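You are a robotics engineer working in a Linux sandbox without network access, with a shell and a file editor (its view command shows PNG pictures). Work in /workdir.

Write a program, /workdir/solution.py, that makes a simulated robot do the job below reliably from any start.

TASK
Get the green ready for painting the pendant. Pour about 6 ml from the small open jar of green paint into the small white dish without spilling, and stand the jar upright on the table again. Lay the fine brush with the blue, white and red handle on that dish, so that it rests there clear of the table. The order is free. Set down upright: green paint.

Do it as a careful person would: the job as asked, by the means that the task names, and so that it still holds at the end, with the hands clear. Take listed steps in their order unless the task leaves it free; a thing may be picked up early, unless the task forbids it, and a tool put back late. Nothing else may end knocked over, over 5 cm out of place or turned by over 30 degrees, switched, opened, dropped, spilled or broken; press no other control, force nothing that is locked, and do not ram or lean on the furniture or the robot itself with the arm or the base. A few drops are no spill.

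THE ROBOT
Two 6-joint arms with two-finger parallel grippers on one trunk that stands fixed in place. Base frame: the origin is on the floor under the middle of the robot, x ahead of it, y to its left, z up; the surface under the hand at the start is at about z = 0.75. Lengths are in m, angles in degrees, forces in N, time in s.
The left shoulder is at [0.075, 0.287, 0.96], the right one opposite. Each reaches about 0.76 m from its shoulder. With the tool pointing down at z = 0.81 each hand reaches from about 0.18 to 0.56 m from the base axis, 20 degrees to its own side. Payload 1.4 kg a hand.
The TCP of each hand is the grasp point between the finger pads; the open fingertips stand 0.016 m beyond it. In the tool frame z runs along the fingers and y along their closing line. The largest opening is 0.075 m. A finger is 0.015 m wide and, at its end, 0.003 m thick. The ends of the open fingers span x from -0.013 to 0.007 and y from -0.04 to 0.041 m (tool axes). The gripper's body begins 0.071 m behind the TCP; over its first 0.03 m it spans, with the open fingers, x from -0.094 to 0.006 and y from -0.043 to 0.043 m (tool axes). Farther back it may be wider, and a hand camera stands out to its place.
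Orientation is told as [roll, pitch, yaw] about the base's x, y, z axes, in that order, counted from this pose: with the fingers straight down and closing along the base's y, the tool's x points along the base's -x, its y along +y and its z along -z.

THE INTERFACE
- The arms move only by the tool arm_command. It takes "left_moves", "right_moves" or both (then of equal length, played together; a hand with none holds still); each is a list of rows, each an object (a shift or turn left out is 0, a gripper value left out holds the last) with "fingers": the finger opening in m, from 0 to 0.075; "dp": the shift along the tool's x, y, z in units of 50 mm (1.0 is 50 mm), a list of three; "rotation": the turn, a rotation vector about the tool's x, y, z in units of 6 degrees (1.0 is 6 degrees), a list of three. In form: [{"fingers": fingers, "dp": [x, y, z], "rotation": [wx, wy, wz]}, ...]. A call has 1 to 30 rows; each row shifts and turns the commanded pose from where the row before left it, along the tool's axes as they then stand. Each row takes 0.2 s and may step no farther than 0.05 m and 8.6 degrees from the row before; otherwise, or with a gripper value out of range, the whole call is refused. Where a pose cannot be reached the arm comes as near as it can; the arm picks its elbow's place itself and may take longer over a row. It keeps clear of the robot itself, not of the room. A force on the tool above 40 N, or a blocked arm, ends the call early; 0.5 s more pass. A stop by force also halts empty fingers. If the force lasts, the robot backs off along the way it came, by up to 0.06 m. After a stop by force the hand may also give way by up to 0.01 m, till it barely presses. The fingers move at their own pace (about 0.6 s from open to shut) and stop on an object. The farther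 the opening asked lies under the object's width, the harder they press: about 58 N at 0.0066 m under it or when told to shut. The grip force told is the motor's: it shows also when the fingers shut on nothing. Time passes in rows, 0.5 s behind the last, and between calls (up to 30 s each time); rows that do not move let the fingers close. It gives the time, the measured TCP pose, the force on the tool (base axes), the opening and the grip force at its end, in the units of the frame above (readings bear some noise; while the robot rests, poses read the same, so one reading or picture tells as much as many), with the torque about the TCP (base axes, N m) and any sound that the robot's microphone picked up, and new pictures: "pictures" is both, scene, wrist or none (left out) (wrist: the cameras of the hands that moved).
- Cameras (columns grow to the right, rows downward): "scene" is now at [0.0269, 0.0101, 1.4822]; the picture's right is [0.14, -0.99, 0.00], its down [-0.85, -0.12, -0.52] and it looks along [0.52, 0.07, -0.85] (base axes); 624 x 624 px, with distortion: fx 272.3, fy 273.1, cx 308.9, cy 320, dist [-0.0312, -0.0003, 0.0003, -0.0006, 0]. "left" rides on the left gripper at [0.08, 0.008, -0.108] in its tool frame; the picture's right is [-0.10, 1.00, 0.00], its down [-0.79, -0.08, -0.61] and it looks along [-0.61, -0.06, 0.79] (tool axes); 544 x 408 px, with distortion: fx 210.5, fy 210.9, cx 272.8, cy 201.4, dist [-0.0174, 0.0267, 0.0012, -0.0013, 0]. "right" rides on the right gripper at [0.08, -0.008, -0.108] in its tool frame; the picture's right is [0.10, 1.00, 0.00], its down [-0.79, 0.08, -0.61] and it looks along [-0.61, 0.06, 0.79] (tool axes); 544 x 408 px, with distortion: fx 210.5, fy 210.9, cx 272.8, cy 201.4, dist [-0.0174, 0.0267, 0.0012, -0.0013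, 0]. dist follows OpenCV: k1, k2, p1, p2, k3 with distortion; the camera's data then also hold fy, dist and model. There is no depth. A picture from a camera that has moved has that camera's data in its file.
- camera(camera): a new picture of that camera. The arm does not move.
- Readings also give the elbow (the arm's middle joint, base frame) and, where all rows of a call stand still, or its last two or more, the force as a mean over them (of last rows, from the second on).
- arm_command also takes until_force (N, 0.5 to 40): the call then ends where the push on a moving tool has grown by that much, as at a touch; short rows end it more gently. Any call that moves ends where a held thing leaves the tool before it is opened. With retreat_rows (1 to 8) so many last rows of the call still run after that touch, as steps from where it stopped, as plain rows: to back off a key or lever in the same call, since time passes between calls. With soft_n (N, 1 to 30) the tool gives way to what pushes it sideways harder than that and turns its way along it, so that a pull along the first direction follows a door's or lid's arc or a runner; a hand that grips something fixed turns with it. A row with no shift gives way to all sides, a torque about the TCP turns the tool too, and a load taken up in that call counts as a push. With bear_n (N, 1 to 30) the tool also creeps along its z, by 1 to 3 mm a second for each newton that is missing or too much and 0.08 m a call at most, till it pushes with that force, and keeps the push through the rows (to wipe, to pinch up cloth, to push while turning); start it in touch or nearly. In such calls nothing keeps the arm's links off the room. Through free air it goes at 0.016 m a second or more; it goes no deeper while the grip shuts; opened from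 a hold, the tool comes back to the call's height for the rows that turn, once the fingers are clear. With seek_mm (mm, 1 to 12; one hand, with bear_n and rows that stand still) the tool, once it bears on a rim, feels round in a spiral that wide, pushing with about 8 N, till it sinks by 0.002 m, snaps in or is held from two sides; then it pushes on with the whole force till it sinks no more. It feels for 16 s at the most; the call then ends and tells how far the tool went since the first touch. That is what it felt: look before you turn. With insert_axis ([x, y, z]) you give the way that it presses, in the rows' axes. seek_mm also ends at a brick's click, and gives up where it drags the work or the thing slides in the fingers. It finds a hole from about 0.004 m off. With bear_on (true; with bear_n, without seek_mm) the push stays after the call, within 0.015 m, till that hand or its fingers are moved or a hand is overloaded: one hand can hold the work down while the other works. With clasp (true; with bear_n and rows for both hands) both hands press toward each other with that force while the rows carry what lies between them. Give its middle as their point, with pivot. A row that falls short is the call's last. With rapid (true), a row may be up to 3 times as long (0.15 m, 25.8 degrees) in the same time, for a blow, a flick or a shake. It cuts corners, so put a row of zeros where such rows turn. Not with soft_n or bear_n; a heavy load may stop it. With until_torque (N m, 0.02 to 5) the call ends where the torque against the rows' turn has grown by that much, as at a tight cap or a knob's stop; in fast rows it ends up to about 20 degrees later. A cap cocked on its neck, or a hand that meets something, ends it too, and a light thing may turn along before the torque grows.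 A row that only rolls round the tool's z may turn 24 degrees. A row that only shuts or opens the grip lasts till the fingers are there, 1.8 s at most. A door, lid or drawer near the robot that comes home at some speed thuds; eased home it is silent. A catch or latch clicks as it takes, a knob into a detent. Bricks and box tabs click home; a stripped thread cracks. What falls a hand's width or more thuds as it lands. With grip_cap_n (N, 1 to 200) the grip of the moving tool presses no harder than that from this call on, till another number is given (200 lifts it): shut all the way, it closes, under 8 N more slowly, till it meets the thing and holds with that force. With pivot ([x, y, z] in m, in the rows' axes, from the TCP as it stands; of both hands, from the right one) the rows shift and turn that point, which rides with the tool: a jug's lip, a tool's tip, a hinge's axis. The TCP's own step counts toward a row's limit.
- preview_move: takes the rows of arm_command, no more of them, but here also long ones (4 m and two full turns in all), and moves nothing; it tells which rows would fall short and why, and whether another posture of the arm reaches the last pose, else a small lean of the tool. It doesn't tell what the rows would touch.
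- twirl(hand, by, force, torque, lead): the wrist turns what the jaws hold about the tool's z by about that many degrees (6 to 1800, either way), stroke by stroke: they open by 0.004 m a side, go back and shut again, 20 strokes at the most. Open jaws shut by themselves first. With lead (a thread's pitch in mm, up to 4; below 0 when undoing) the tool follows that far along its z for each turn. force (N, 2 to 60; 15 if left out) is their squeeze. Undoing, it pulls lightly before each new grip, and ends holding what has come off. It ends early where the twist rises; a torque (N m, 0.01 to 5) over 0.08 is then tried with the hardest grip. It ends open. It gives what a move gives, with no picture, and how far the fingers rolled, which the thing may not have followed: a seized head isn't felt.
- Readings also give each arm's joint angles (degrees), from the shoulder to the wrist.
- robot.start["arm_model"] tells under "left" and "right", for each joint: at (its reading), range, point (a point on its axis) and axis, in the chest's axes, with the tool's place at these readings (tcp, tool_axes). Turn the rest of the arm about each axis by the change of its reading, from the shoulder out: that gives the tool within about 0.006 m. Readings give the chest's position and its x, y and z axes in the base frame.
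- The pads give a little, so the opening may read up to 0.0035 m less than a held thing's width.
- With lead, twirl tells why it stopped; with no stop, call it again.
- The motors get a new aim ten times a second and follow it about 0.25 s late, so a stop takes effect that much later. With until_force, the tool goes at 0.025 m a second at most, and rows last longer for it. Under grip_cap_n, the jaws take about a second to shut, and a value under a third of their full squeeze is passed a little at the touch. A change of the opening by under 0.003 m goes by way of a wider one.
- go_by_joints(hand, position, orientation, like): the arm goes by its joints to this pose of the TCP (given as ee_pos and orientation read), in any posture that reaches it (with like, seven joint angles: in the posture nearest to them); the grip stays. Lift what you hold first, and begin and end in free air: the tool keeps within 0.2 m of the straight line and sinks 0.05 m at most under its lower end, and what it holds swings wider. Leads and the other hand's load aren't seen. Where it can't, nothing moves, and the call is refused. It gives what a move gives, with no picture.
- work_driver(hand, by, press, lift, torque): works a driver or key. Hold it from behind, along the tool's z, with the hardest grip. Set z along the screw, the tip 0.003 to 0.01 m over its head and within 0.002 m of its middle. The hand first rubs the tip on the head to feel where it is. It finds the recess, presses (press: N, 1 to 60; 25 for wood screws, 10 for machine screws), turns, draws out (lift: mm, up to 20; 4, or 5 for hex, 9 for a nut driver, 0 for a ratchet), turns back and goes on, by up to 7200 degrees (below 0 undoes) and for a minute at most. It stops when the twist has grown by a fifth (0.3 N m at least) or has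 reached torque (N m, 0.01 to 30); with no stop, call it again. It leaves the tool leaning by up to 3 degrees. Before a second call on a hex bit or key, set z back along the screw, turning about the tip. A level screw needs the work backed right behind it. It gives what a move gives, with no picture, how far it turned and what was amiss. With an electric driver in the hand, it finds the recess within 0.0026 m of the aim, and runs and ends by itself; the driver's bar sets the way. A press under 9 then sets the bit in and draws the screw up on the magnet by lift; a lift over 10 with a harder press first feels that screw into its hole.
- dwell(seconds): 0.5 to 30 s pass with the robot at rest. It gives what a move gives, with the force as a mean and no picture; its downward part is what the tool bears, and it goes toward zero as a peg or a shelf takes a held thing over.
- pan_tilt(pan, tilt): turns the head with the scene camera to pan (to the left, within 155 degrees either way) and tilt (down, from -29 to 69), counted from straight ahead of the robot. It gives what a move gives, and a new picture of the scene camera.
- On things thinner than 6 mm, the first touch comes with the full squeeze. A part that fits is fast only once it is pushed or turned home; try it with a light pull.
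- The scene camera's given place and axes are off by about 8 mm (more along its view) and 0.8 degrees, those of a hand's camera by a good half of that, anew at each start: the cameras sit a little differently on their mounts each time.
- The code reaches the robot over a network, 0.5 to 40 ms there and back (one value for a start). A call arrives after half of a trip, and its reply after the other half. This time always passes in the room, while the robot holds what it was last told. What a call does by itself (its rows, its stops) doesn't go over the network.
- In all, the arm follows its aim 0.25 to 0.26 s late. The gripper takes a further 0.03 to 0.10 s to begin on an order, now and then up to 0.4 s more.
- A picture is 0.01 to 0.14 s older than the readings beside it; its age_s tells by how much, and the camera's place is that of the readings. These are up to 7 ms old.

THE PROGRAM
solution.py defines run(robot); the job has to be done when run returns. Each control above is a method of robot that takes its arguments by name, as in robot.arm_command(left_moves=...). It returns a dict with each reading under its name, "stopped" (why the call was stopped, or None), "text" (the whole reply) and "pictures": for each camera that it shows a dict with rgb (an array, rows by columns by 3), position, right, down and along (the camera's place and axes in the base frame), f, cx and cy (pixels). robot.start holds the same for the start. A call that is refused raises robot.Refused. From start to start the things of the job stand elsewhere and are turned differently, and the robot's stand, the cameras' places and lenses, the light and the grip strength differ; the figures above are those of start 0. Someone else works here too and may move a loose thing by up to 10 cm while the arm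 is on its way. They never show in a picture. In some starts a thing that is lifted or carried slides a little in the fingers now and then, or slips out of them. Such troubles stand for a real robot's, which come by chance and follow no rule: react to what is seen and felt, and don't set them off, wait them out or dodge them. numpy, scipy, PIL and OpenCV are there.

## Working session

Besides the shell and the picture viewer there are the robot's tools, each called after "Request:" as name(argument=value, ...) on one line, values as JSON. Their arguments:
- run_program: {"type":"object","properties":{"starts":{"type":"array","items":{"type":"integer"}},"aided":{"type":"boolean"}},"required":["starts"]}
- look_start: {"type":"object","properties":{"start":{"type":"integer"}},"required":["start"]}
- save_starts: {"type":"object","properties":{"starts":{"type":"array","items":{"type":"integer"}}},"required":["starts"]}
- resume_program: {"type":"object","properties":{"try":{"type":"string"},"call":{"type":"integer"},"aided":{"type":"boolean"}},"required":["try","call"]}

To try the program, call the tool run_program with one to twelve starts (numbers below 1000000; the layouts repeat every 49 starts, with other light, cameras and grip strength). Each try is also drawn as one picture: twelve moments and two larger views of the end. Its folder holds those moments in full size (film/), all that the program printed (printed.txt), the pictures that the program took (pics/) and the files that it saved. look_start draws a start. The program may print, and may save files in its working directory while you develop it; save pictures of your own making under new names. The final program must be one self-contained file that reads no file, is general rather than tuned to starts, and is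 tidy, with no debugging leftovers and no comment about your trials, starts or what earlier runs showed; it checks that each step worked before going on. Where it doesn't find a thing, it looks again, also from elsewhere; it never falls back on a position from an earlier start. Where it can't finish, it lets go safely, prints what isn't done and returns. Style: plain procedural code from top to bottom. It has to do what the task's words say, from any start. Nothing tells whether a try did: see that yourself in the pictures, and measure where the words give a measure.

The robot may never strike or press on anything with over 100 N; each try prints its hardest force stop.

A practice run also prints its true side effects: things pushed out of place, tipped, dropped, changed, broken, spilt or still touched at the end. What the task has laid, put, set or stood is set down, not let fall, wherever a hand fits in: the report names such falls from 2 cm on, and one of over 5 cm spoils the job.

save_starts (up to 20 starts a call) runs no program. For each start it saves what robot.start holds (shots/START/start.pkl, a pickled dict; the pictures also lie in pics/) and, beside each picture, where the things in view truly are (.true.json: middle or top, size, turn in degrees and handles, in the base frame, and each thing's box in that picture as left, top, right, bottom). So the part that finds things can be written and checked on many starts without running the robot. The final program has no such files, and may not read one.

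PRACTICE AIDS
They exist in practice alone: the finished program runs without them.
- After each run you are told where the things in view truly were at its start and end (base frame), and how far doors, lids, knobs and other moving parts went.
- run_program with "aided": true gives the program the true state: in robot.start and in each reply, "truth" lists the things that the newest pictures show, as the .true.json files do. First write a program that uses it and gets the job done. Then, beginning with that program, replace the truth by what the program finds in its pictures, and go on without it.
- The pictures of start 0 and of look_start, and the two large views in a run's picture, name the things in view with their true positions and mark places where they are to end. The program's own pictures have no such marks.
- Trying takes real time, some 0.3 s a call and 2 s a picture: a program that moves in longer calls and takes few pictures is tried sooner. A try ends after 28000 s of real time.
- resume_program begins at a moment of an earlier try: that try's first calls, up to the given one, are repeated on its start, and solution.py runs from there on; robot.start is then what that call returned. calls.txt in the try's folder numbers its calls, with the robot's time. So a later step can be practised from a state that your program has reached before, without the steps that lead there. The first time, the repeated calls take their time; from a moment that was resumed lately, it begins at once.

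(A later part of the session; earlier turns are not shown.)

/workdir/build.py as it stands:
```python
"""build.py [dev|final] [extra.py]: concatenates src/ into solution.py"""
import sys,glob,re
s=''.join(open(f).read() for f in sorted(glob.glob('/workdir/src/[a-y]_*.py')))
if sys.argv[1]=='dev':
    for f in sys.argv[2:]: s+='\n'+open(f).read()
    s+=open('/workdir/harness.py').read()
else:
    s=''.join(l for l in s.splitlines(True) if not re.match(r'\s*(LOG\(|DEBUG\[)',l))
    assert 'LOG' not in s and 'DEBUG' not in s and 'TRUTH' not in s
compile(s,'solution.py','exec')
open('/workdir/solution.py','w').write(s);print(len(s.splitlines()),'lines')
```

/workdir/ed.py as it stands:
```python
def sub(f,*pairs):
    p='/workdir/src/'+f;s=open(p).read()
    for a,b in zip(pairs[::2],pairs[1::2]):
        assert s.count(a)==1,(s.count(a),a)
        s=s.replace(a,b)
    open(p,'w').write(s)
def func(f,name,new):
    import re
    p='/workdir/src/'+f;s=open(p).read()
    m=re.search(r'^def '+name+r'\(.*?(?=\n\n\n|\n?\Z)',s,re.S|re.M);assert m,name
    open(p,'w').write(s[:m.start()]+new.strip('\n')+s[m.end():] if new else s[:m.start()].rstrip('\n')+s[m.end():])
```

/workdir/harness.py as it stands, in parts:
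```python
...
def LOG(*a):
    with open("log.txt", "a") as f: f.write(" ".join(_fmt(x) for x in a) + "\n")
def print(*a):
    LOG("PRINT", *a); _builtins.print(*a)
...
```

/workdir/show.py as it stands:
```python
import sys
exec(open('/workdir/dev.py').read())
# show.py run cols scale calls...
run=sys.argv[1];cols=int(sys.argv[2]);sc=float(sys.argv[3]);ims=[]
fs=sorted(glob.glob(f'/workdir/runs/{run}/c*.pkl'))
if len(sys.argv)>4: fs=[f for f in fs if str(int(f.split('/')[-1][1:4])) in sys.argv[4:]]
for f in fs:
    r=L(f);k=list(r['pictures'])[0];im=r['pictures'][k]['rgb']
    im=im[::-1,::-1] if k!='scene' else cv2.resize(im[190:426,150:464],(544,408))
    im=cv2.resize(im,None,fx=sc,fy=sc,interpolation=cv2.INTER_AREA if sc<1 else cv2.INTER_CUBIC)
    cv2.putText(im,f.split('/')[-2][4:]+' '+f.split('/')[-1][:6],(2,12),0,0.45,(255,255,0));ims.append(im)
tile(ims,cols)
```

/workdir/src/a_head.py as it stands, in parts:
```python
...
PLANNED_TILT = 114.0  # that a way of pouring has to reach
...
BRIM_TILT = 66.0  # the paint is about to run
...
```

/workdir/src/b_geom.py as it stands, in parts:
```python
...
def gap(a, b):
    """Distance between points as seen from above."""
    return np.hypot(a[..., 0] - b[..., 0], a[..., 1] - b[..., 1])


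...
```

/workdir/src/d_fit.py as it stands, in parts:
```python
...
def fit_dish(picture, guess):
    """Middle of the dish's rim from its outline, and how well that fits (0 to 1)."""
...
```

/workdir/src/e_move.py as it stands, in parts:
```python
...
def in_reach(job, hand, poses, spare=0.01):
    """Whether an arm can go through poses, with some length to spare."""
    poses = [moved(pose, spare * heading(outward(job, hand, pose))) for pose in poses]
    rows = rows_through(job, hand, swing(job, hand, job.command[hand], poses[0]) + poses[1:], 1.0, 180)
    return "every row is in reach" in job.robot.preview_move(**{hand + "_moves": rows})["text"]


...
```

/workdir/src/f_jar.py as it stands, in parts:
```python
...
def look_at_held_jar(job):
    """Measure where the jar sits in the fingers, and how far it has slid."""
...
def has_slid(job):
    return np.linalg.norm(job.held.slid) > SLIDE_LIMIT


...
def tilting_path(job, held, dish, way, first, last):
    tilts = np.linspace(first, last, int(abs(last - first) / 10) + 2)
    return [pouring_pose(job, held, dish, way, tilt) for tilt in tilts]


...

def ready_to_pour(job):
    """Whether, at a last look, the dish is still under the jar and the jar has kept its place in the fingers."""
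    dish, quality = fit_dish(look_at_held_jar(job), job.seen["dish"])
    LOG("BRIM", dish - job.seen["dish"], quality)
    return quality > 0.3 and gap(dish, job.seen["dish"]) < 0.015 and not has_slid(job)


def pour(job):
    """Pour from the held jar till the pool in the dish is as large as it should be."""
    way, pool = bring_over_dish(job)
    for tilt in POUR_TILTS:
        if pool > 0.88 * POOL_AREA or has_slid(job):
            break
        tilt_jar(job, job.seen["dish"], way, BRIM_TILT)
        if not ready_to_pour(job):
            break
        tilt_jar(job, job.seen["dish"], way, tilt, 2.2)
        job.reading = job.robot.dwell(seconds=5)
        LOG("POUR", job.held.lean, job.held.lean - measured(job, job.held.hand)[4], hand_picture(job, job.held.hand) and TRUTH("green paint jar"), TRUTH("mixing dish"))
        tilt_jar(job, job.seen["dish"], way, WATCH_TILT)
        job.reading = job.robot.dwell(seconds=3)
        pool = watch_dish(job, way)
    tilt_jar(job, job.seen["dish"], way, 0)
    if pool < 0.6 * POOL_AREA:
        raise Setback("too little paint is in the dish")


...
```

View /workdir/runs/049_start238/film.png

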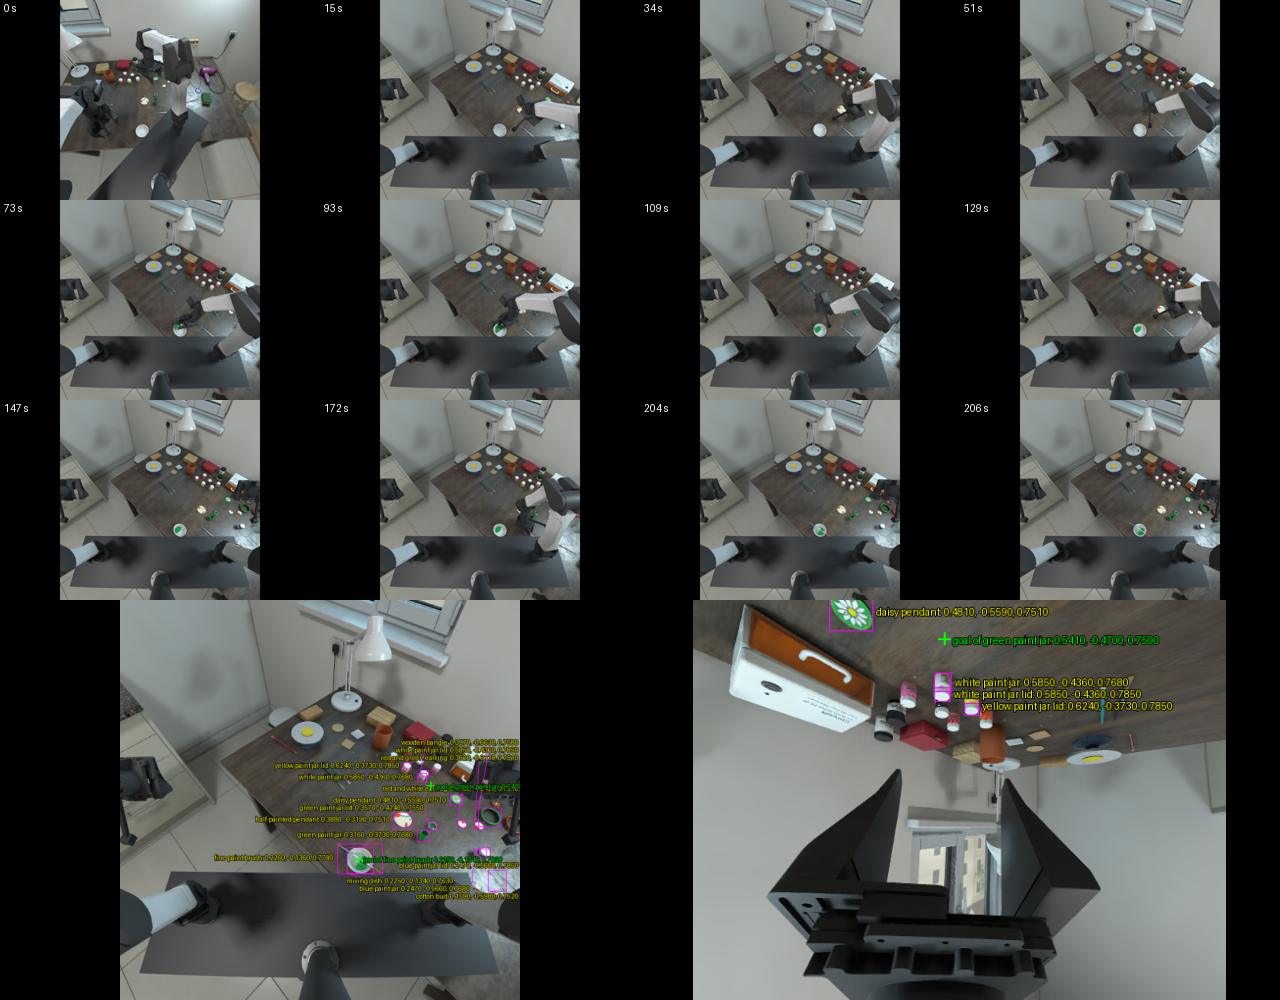

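```bash
cd /workdir; for s in 161 163; do echo == $s; grep -v "^      pv" runs/049_start$s/log.txt | grep -B8 "PRINT" | cut -c1-170; done
cat > t28.py <<'E'
import glob,re,numpy as np
from scipy.spatial.transform import Rotation
def nums(s): return [float(x) for x in re.findall(r'-?\d+\.?\d*(?:e-?\d+)?',s)]
rows=[]
for f in sorted(glob.glob('runs/0[34]*_start*/log.txt')):
    brim=None;last=None
    for l in open(f):
        if l.startswith('BRIM'): brim=np.array(nums(l)[:3])
        if l.startswith('   #') and ' F ' in l: last=l
        if l.startswith('POUR') and brim is not None:
            v=nums(l)
            if len(v)<12: continue
            jar=np.array(v[2:5]);tilt=v[6];dish=np.array(v[7:10])
            b=re.findall(r'\[([^]]*)\]',last); rpy=nums(b[1])
            R=Rotation.from_euler('xyz',rpy,degrees=True).as_matrix()@np.diag([-1,1,-1])
            y=R[:,1]; fwd=np.array([y[1],-y[0],0]);fwd/=np.linalg.norm(fwd)
            t=np.radians(tilt)
            lip=jar+fwd*(0.0185*np.sin(t)+0.012*np.cos(t))
            e=lip-dish; side=np.array([-fwd[1],fwd[0],0])
            rows.append((f.split('/')[1],e@fwd,e@side,brim@fwd,brim@side)); brim=None
A=np.array([r[1:] for r in rows])*1000
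print(len(A),'mean',A.mean(0).round(1),'sd',A.std(0).round(1))
for k in (0,.5,1,1.5): 
    E=A[:,:2]+k*A[:,2:]; print(k,E.mean(0).round(1),E.std(0).round(1),np.sort(np.hypot(*E.T))[-8:].round(0))
for r,a in zip(rows,A):
    if np.hypot(*a[:2])>12: print(r[0],a.round(0))
E
python t28.py
```

```text
== 161
   #128 t=129.0 rP 1 [0.2176 -0.1417 0.8838] [0.2 11.5 -54.2] F [1.9 0.5 0.4] w 0.0496 0.1
search_brush 0.5986 [0.2092 -0.1261 0.75] 304
truth [[0.213 -0.142 0.753] -53 0]
   #129 t=130.5 r 3 [0.2177 -0.1415 0.8838] [0.3 11.5 -54.2] F [1.7 1 -0.3] w 0.0215 0.2
   #133 t=133.1 r 10 [0.2188 -0.1283 0.792] [1.2 11.5 -55.7] F [1.1 -1.3 3.6] w 0.0215 0.1
   #134 t=133.8 rP 1 [0.2187 -0.1284 0.792] [1.2 11.5 -55.7] F [0 -1.1 1.4] w 0.0215 0
search_brush 0.08648 [0.0788 0.0037 0.75] 304
truth [[0.238 -0.195 0.753] -53 0]
PRINT Setback: the brush is not where it was expected
== 163
   #143 t=136.3 rP 1 [0.3646 -0.0747 0.8368] [-0.2 -0.7 54.6] F [-2 -2.7 1] w 0.05 0.1
search_brush 0.8571 [0.3731 -0.0928 0.75] 52
truth [[0.374 -0.081 0.753] -127 0]
   #144 t=137.8 r 3 [0.3646 -0.0747 0.8368] [-0.2 -0.7 54.6] F [-2.4 -2 0.7] w 0.0217 0.1
   #148 t=139.3 r 5 [0.3726 -0.0889 0.7952] [-0.3 -0.6 52.6] F [-0.8 0.4 1.3] w 0.0217 0.1
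   #149 t=140.0 rP 1 [0.3727 -0.0889 0.7952] [-0.3 -0.6 52.6] F [-0.4 -0.6 2.7] w 0.0217 0.1
search_brush 0.6838 [0.3145 -0.0353 0.75] 60
truth [[0.311 -0.03 0.753] -117 90]
PRINT Setback: the brush is not where it was expected
65 mean [ -1.2   2.5  -4.1 -15.7] sd [ 5.9  9.1 78.9 78. ]
0 [-1.2  2.5] [5.9 9.1] [20. 21. 21. 22. 22. 24. 24. 25.]
0.5 [-3.3 -5.4] [39.8 39.4] [ 21.  22. 138. 165. 184. 185. 200. 215.]
1 [ -5.3 -13.2] [79.  77.9] [ 18.  20. 289. 330. 360. 374. 407. 425.]
1.5 [ -7.4 -21.1] [118.4 116.7] [ 16.  18. 441. 495. 536. 563. 615. 635.]
033_start25 [   1.   15.  129. -274.]
033_start36 [   4.  -12. -394.  129.]
035_start71 [-11.   9.   1.  -4.]
036_start56 [11. -7. -3.  3.]
036_start66 [  5. -16.  -5.   2.]
036_start77 [ 8. 13. -7. -1.]
036_start86 [12. -9. -4.  1.]
039_start104 [-4. 13.  0. -2.]
039_start119 [ -1. -12.   0.   3.]
039_start128 [  1. -12.  -0.   1.]
044_start42 [-11.  18.  -0.  -7.]
044_start88 [-5. 13. -1. -2.]
044_start91 [-13.  21.  -1.  -7.]
046_start105 [11. -8. -3.  3.]
046_start140 [-10.  22.  -2.  -9.]
046_start49 [-12.  -1.   1.  -1.]
048_start238 [-12.  17.  -1.  -7.]
049_start189 [-10.  17.  -0.  -6.]
049_start238 [-12.  21.  -1.  -8.]
049_start287 [-9. 20. -1. -9.]
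049_start91 [-13.  18.   5.  -6.]
```

```bash
cd /workdir; sed -i "s#runs/0\[34\]\*_start#runs/0[34]*_start#; s/^    brim=None;last=None/    if int(f[5:8])<35: continue\n    brim=None;last=None/; s/for k in (0,.5,1,1.5)/for k in (0,.5,1,1.5,2,2.5)/" t28.py; python t28.py | head -8; ls runs/049_start238/*.pkl | tr '\n' ' '; grep -v "^      pv" runs/049_start238/log.txt | sed -n '/^way/,/^STAND/p' | cut -c1-150 | tail -50
```

```text
59 mean [-1.4  2.5 -1.  -1.2] sd [6.1 9.1 1.8 3.4]
0 [-1.4  2.5] [6.1 9.1] [20. 21. 21. 22. 22. 24. 24. 25.]
0.5 [-1.9  2. ] [5.6 7.8] [18. 18. 18. 18. 19. 21. 21. 22.]
1 [-2.4  1.4] [5.2 6.7] [15. 15. 16. 16. 16. 18. 18. 20.]
1.5 [-2.9  0.8] [5.  5.9] [13. 14. 14. 14. 15. 16. 16. 18.]
2 [-3.4  0.2] [4.9 5.5] [13. 13. 13. 14. 14. 15. 16. 17.]
2.5 [-4.  -0.4] [4.9 5.6] [14. 14. 14. 15. 15. 16. 16. 17.]
035_start71 [-11.   9.   1.  -4.]
runs/049_start238/c002_left.pkl runs/049_start238/c004_right.pkl runs/049_start238/c005_scene.pkl runs/049_start238/c042_right.pkl runs/049_start238/c047_right.pkl runs/049_start238/c050_right.pkl runs/049_start238/c053_right.pkl runs/049_start238/c056_right.pkl runs/049_start238/c059_right.pkl runs/049_start238/c062_right.pkl runs/049_start238/c066_right.pkl runs/049_start238/c068_right.pkl runs/049_start238/c070_right.pkl runs/049_start238/c072_right.pkl runs/049_start238/c074_right.pkl runs/049_start238/c076_right.pkl runs/049_start238/c078_right.pkl runs/049_start238/c080_right.pkl runs/049_start238/c082_right.pkl runs/049_start238/c084_right.pkl runs/049_start238/c086_right.pkl runs/049_start238/c092_right.pkl runs/049_start238/c095_right.pkl runs/049_start238/c098_right.pkl runs/049_start238/c102_right.pkl runs/049_start238/c105_right.pkl runs/049_start238/c107_right.pkl runs/049_start238/c109_right.pkl runs/049_start238/c111_right.pkl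 runs/049_start238/c113_right.pkl runs/049_start238/c115_right.pkl runs/049_start238/c117_right.pkl runs/049_start238/c119_right.pkl runs/049_start238/c121_right.pkl runs/049_start238/c123_right.pkl runs/049_start238/c125_right.pkl runs/049_start238/c138_right.pkl runs/049_start238/c140_scene.pkl runs/049_start238/c163_right.pkl runs/049_start238/c169_right.pkl runs/049_start238/c171_right.pkl runs/049_start238/c173_right.pkl runs/049_start238/c193_right.pkl runs/049_start238/c201_right.pkl runs/049_start238/c203_right.pkl runs/049_start238/c215_right.pkl runs/049_start238/c219_scene.pkl runs/049_start238/c220_scene.pkl    #102 t=95.1 rP 1 [0.2494 -0.1572 0.8509] [-0.3 6.9 -66.8] F [0.2 0.5 -2.5] w 0.0265 52.3
held jar [0.0122 0 0.0019] 0.6714 0.0001702 truth [[0.244 -0.159 0.843] 90 48]
search_dish 0.7275 [0.2339 -0.1182 0.7811]
fit_dish [0.2329 -0.1192 0.7813] 0.752 [1.135 0.9564] truth [[0.225 -0.134 0.763] -159 0]
AREA 1390
   #103 t=102.2 r 30 [0.3283 -0.0234 0.8317] [-0.8 -41.9 46.3] F [1.6 3 -0.7] w 0.0265 52.1
   #104 t=103.7 r 5 [0.3478 -0.0579 0.8094] [-0.8 -42.1 34.5] F [2.8 4.5 -2.4] w 0.0265 52.5
   #105 t=104.4 rP 1 [0.3478 -0.058 0.8094] [-0.8 -42 34.5] F [1.2 3.2 -3] w 0.0265 52.1
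held jar [0.0107 0.0005 0.0024] 0.6022 0.0009366 truth [[0.352 -0.079 0.783] -158 6]
   #106 t=106.2 r 4 [0.36 -0.0958 0.8068] [-0.9 -42.1 22.1] F [0.2 0.3 -0.1] w 0.0265 52.3
   #107 t=106.9 rP 1 [0.3599 -0.0959 0.8068] [-0.9 -42.1 22.1] F [1.7 2.1 -1.4] w 0.0265 51.7
held jar [0.0108 0.0004 0.0023] 0.5494 0.0008628 truth [[0.363 -0.115 0.781] -170 5]
   #108 t=108.8 r 4 [0.3717 -0.1314 0.8024] [-0.2 -42.3 9.4] F [1.7 1.4 -0.7] w 0.0265 52.2
   #109 t=109.5 rP 1 [0.3717 -0.1314 0.8024] [-0.2 -42.3 9.4] F [1.2 2.8 -1.1] w 0.0265 52
held jar [0.0114 0.0008 0.0041] 0.5265 0.00101 truth [[0.372 -0.148 0.778] 178 5]
   #110 t=111.3 r 4 [0.377 -0.169 0.8001] [-0.3 -42.8 -3.1] F [3.4 3.9 -3] w 0.0265 52.3
   #111 t=112.0 rP 1 [0.3769 -0.1691 0.8] [-0.3 -42.8 -3.1] F [2.8 1.3 -2.9] w 0.0265 52.3
held jar [0.0101 0.0006 0.0052] 0.5291 0.0005958 truth [[0.377 -0.183 0.777] 165 4]
   #112 t=113.9 r 4 [0.377 -0.2054 0.8016] [-0.1 -42.4 -16.2] F [1.9 0.5 -2.5] w 0.0265 52.1
   #113 t=114.6 rP 1 [0.3771 -0.2056 0.8017] [-0.1 -42.4 -16.2] F [1.3 1.7 -2] w 0.0265 52.3
held jar [0.0105 0.0001 0.0037] 0.5555 0.0003137 truth [[0.375 -0.217 0.78] 152 4]
   #114 t=116.6 r 4 [0.3741 -0.2409 0.7998] [0.1 -42.4 -28.8] F [3.5 3.7 -2] w 0.0264 52
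   #115 t=117.3 rP 1 [0.3741 -0.2408 0.7998] [0.1 -42.4 -28.8] F [0.6 1.6 -2.4] w 0.0264 52.1
held jar [0.0113 0.0002 0.0042] 0.6107 0.0006487 truth [[0.371 -0.25 0.779] 140 4]
   #116 t=119.2 r 4 [0.3652 -0.2744 0.8072] [-0.2 -42.1 -40.9] F [1 0.4 -2.7] w 0.0264 52.1
   #117 t=119.9 rP 1 [0.3653 -0.2748 0.8072] [-0.2 -42.1 -41] F [0.1 0.3 -2.2] w 0.0264 52
held jar [0.01 0.0003 0.0057] 0.5244 0.0004095 truth [[0.361 -0.281 0.789] 127 4]
   #118 t=121.7 r 4 [0.3565 -0.3052 0.8116] [0.8 -42.6 -54] F [0.9 1.1 -2] w 0.0264 52.3
   #119 t=122.4 rP 1 [0.3565 -0.3052 0.8116] [0.7 -42.6 -54] F [0 1.1 -1.3] w 0.0264 51.8
held jar [0.0107 -0 0.0026] 0.5174 0.0007575 truth [[0.353 -0.308 0.794] 115 3]
   #120 t=124.3 r 4 [0.3455 -0.3332 0.8115] [1.2 -42.5 -67] F [-5.3 -1.8 1.6] w 0.0264 51.9
   #121 t=125.0 rP 1 [0.3454 -0.3333 0.8115] [1.2 -42.5 -67.1] F [-2.5 -0.2 0.3] w 0.0264 51.6
held jar [0.011 0.0003 0.0024] 0.4665 0.0006296 truth [[0.341 -0.334 0.797] 102 2]
   #122 t=126.8 r 4 [0.3294 -0.3601 0.8081] [1.4 -42.2 -80] F [-4.6 -1.3 -0.3] w 0.0264 52.1
   #123 t=127.5 rP 1 [0.3295 -0.3601 0.8082] [1.5 -42.2 -80] F [-3.1 -1.3 0.3] w 0.0264 52
held jar [0.0113 -0.0001 0.002] 0.511 0.0005457 truth [[0.326 -0.357 0.795] 89 2]
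   #124 t=129.2 r 3 [0.3169 -0.3765 0.8065] [1.7 -42.2 -88.2] F [-2.1 -0.1 1] w 0.0264 51.4
   #125 t=129.9 rP 1 [0.3168 -0.3769 0.8066] [1.7 -42.2 -88.2] F [-1 -0.1 1.2] w 0.0264 52.3
held jar [0.0107 -0 0.0026] 0.5176 0.0007846 truth [[0.314 -0.372 0.795] 81 2]
   #126 t=131.3 r 2 [0.3197 -0.3772 0.7977] [2 -42.2 -88.6] F [-0.2 1.2 1.6] w 0.0264 51.7
   #127 t=132.0 r 1 [0.3194 -0.3767 0.7951] [1.9 -42.2 -88.5] F [-0.2 -0.3 2.6] w 0.0264 51.7
   #128 t=132.7 r 1 [0.3196 -0.3771 0.7922] [1.8 -42.2 -88.5] F [0.5 0.4 2.1] w 0.0264 51.6
   #129 t=133.4 r 1 [0.3187 -0.3769 0.7891] [1.8 -42.2 -88.5] F [1.5 0.3 1.4] w 0.0264 52.2
   #130 t=134.1 r 1 [0.3185 -0.377 0.7858] [1.8 -42.2 -88.5] F [-0.2 -0.5 2] w 0.0264 52.2
   #131 t=134.8 r 1 [0.3192 -0.3772 0.7827] [1.8 -42.2 -88.5] F [-0.4 0.8 2.1] w 0.0264 52
   #132 t=135.5 r 1 [0.3198 -0.377 0.7804] [1.9 -42.2 -88.6] F [0.2 0.6 2.5] w 0.0264 51.9
   #133 t=136.2 r 1 [0.3198 -0.3771 0.78] [1.9 -42.2 -88.6] F [-1.6 0.5 6] w 0.0264 52
   #134 t=136.9 r 1 [0.3199 -0.3776 0.7794] [1.9 -42.3 -88.6] F [-1.8 2.5 9.5] w 0.0264 51.7
   #135 t=137.6 r 1 [0.3199 -0.3777 0.7798] [2 -42.4 -88.6] F [-1 1.7 5.8] w 0.0264 52.4
STAND [0.3198 -0.3716 0.7707] dz 0.0002573
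```

```bash
cd /workdir; cat > t28.py <<'E'
import glob,re,numpy as np
from scipy.spatial.transform import Rotation
def nums(s): return [float(x) for x in re.findall(r'-?\d+\.?\d*(?:e-?\d+)?',s)]
def pose(l):
    b=re.findall(r'\[([^]]*)\]',l)
    return np.array(nums(b[0])),Rotation.from_euler('xyz',nums(b[1]),degrees=True).as_matrix()@np.diag([-1,1,-1])
rows=[]
for f in sorted(glob.glob('runs/0[345]*_start*/log.txt')):
    if int(f[5:8])<35: continue
    brim=None;last=None
    for l in open(f):
        if l.startswith('fit_dish'): de=np.array(nums(l)[:3])
        if l.startswith('held jar'): mid=np.array(nums(l)[:3])
        if l.startswith('BRIM'): brim=np.array(nums(l)[:3]); pb=pose(last)
        if l.startswith('   #') and ' F ' in l: last=l
        if l.startswith('POUR') and brim is not None:
            v=nums(l)
            if len(v)<12: continue
            jar=np.array(v[2:5]);tilt=v[6];dish=np.array(v[7:10])
            p,R=pose(last)
            R0=Rotation.from_euler('xyz',[0,-v[0],0],degrees=True).as_matrix()@np.diag([-1,1,-1])
            lt=mid+R0.T@[0.012,0,0.0185]
            y=R[:,1]; fwd=np.array([y[1],-y[0],0]);fwd/=np.linalg.norm(fwd)
            t=np.radians(tilt)
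            lip=jar+fwd*(0.0185*np.sin(t)+0.012*np.cos(t))
            side=np.array([-fwd[1],fwd[0],0]);F=np.array([fwd,side])
            rows.append((f.split('/')[1],*F@(lip-dish),*F@brim,*F@(pb[0]+pb[1]@lt-de),*F@(p+R@lt-de))); brim=None
A=np.array([r[1:] for r in rows])*1000
print(len(A),'mean',A.mean(0).round(1),'sd',A.std(0).round(1))
for k,m in ((0,0),(1,0),(1,1),(1.5,0),(1.5,1)): 
    E=A[:,:2]+k*A[:,2:4]-m*A[:,4:6]; print(k,m,E.mean(0).round(1),E.std(0).round(1),np.sort(np.hypot(*E.T))[-8:].round(0))
for r,a in zip(rows,A):
    if np.hypot(*a[:2])>12: print(r[0],a.round(0))
E
python t28.py; python show.py 049_start238 3 1 95 98 102
```

```text
59 mean [-1.4  2.5 -1.  -1.2  1.6  0.6  0.   0.8] sd [6.1 9.1 1.8 3.4 3.  5.1 1.9 1.9]
0 0 [-1.4  2.5] [6.1 9.1] [20. 21. 21. 22. 22. 24. 24. 25.]
1 0 [-2.4  1.4] [5.2 6.7] [15. 15. 16. 16. 16. 18. 18. 20.]
1 1 [-4.   0.8] [5.3 7.7] [15. 16. 16. 16. 17. 17. 20. 29.]
1.5 0 [-2.9  0.8] [5.  5.9] [13. 14. 14. 14. 15. 16. 16. 18.]
1.5 1 [-4.5  0.2] [5.1 7.4] [15. 15. 15. 16. 16. 19. 22. 29.]
035_start71 [-11.   9.   1.  -4.   1.  -3.  -1.  -1.]
036_start56 [ 11.  -7.  -3.   3.  13. -14.   3.   2.]
036_start66 [  5. -16.  -5.   2.  -0.  -4.  -1.  -2.]
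036_start77 [ 8. 13. -7. -1. -1. -0. -2.  1.]
036_start86 [12. -9. -4.  1.  3. -4.  2. -2.]
039_start104 [-4. 13.  0. -2. -1.  1. -1. -1.]
039_start119 [ -1. -12.   0.   3.   1.   3.   0.   1.]
039_start128 [  1. -12.  -0.   1.   1.   4.  -0.   2.]
044_start42 [-11.  18.  -0.  -7.   2.   4.   1.   3.]
044_start88 [ -5.  13.  -1.  -2.   8. -15.  -0.   1.]
044_start91 [-13.  21.  -1.  -7.   0.   4.   0.   3.]
046_start105 [ 11.  -8.  -3.   3.  10. -14.   2.   2.]
046_start140 [-10.  22.  -2.  -9.   1.   5.   1.   5.]
046_start49 [-12.  -1.   1.  -1.  -1.  -1.  -4.   0.]
048_start238 [-12.  17.  -1.  -7.   2.   3.   0.   0.]
049_start189 [-10.  17.  -0.  -6.   3.   4.   3.   2.]
049_start238 [-12.  21.  -1.  -8.   1.   6.   0.   4.]
049_start287 [-9. 20. -1. -9.  2.  3.  1.  2.]
049_start91 [-13.  18.   5.  -6.   2.   5.   2.   2.]
```

View /workdir/pics/m.png

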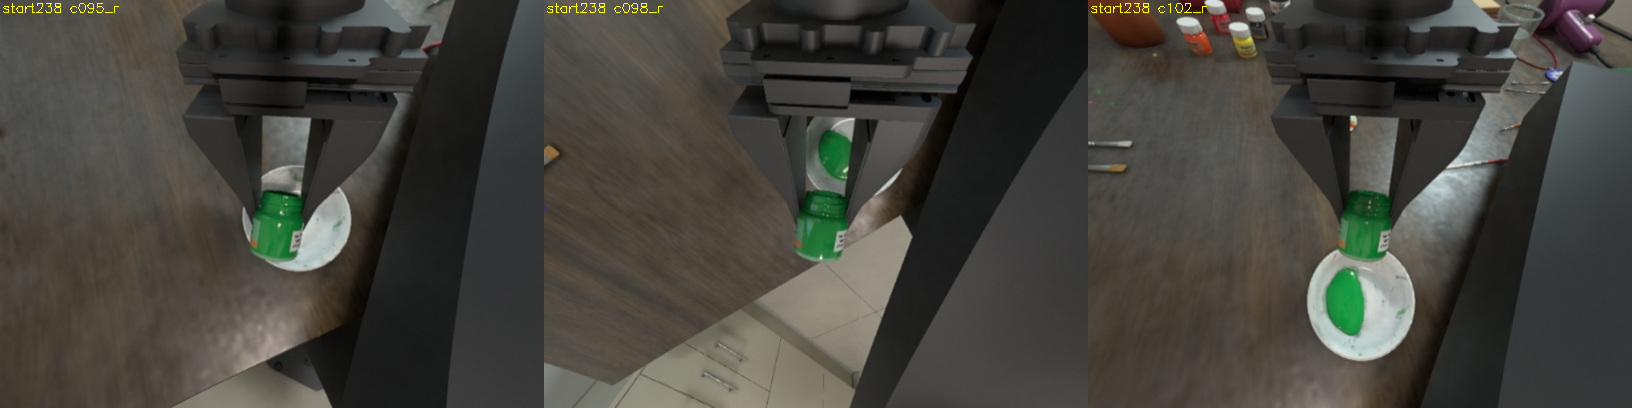

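```bash
cd /workdir; cp -r src old/src6; cat > e1.py <<'E'
from ed import *
func('f_jar','ready_to_pour','''def take_aim(job, way):
    """Correct the aim at a last look; tell whether the dish is under the jar and the jar has not slid."""
    dish, quality = fit_dish(look_at_held_jar(job), job.seen["dish"])
    LOG("BRIM", dish - job.seen["dish"], quality)
    if quality < 0.3 or gap(dish, job.seen["dish"]) > 0.02 or has_slid(job):
        return False
    if in_reach(job, job.held.hand, tilting_path(job, job.held, dish, way, BRIM_TILT, PLANNED_TILT), 0):
        job.seen["dish"] = dish
    return gap(dish, job.seen["dish"]) < 0.015
''')
sub('f_jar','if not ready_to_pour(job):','if not take_aim(job, way):')
E
cat ed.py; python e1.py; grep -n "take_aim" -A10 src/f_jar.py | head -40; grep -h ^BRIM runs/0[34]*/log.txt | awk '{print $NF}' | sort -n | head -5; python build.py dev
```

```text
def sub(f,*pairs):
    p='/workdir/src/'+f;s=open(p).read()
    for a,b in zip(pairs[::2],pairs[1::2]):
        assert s.count(a)==1,(s.count(a),a)
        s=s.replace(a,b)
    open(p,'w').write(s)
def func(f,name,new):
    import re
    p='/workdir/src/'+f;s=open(p).read()
    m=re.search(r'^def '+name+r'\(.*?(?=\n\n\n|\n?\Z)',s,re.S|re.M);assert m,name
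    open(p,'w').write(s[:m.start()]+new.strip('\n')+s[m.end():] if new else s[:m.start()].rstrip('\n')+s[m.end():])
-0.7242]
-0.7206]
-0.7205]
-0.7181]
-0.6794]
1248 linesTraceback (most recent call last):
  File "/workdir/e1.py", line 2, in <module>
    func('f_jar','ready_to_pour','''def take_aim(job, way):
    ~~~~^^^^^^^^^^^^^^^^^^^^^^^^^^^^^^^^^^^^^^^^^^^^^^^^^^^
        """Correct the aim at a last look; tell whether the dish is under the jar and the jar has not slid."""
        ^^^^^^^^^^^^^^^^^^^^^^^^^^^^^^^^^^^^^^^^^^^^^^^^^^^^^^^^^^^^^^^^^^^^^^^^^^^^^^^^^^^^^^^^^^^^^^^^^^^^^^
    ...<6 lines>...
        return gap(dish, job.seen["dish"]) < 0.015
        ^^^^^^^^^^^^^^^^^^^^^^^^^^^^^^^^^^^^^^^^^^
    ''')
    ^^^^
  File "/workdir/ed.py", line 9, in func
    p='/workdir/src/'+f;s=open(p).read()
                          ~~~~^^^
FileNotFoundError: [Errno 2] No such file or directory: '/workdir/src/f_jar'
```

```bash
cd /workdir; sed -i "s/'f_jar'/'f_jar.py'/" e1.py; python e1.py && grep -n "take_aim" -A10 src/f_jar.py | head -40; grep -h ^BRIM runs/03[5-9]*/log.txt runs/04*/log.txt | awk '{print $NF}' | sort -n | head -5; python build.py dev
```

```text
311:def take_aim(job, way):
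312-    """Correct the aim at a last look; tell whether the dish is under the jar and the jar has not slid."""
313-    dish, quality = fit_dish(look_at_held_jar(job), job.seen["dish"])
314-    LOG("BRIM", dish - job.seen["dish"], quality)
315-    if quality < 0.3 or gap(dish, job.seen["dish"]) > 0.02 or has_slid(job):
316-        return False
317-    if in_reach(job, job.held.hand, tilting_path(job, job.held, dish, way, BRIM_TILT, PLANNED_TILT), 0):
318-        job.seen["dish"] = dish
319-    return gap(dish, job.seen["dish"]) < 0.015
320-
321-
--
329:        if not take_aim(job, way):
330-            break
331-        tilt_jar(job, job.seen["dish"], way, tilt, 2.2)
332-        job.reading = job.robot.dwell(seconds=5)
333-        LOG("POUR", job.held.lean, job.held.lean - measured(job, job.held.hand)[4], hand_picture(job, job.held.hand) and TRUTH("green paint jar"), TRUTH("mixing dish"))
334-        tilt_jar(job, job.seen["dish"], way, WATCH_TILT)
335-        job.reading = job.robot.dwell(seconds=3)
336-        pool = watch_dish(job, way)
337-    tilt_jar(job, job.seen["dish"], way, 0)
338-    if pool < 0.6 * POOL_AREA:
339-        raise Setback("too little paint is in the dish")
0.3723
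0.3939
0.4416
0.453
0.4544
1252 lines
```

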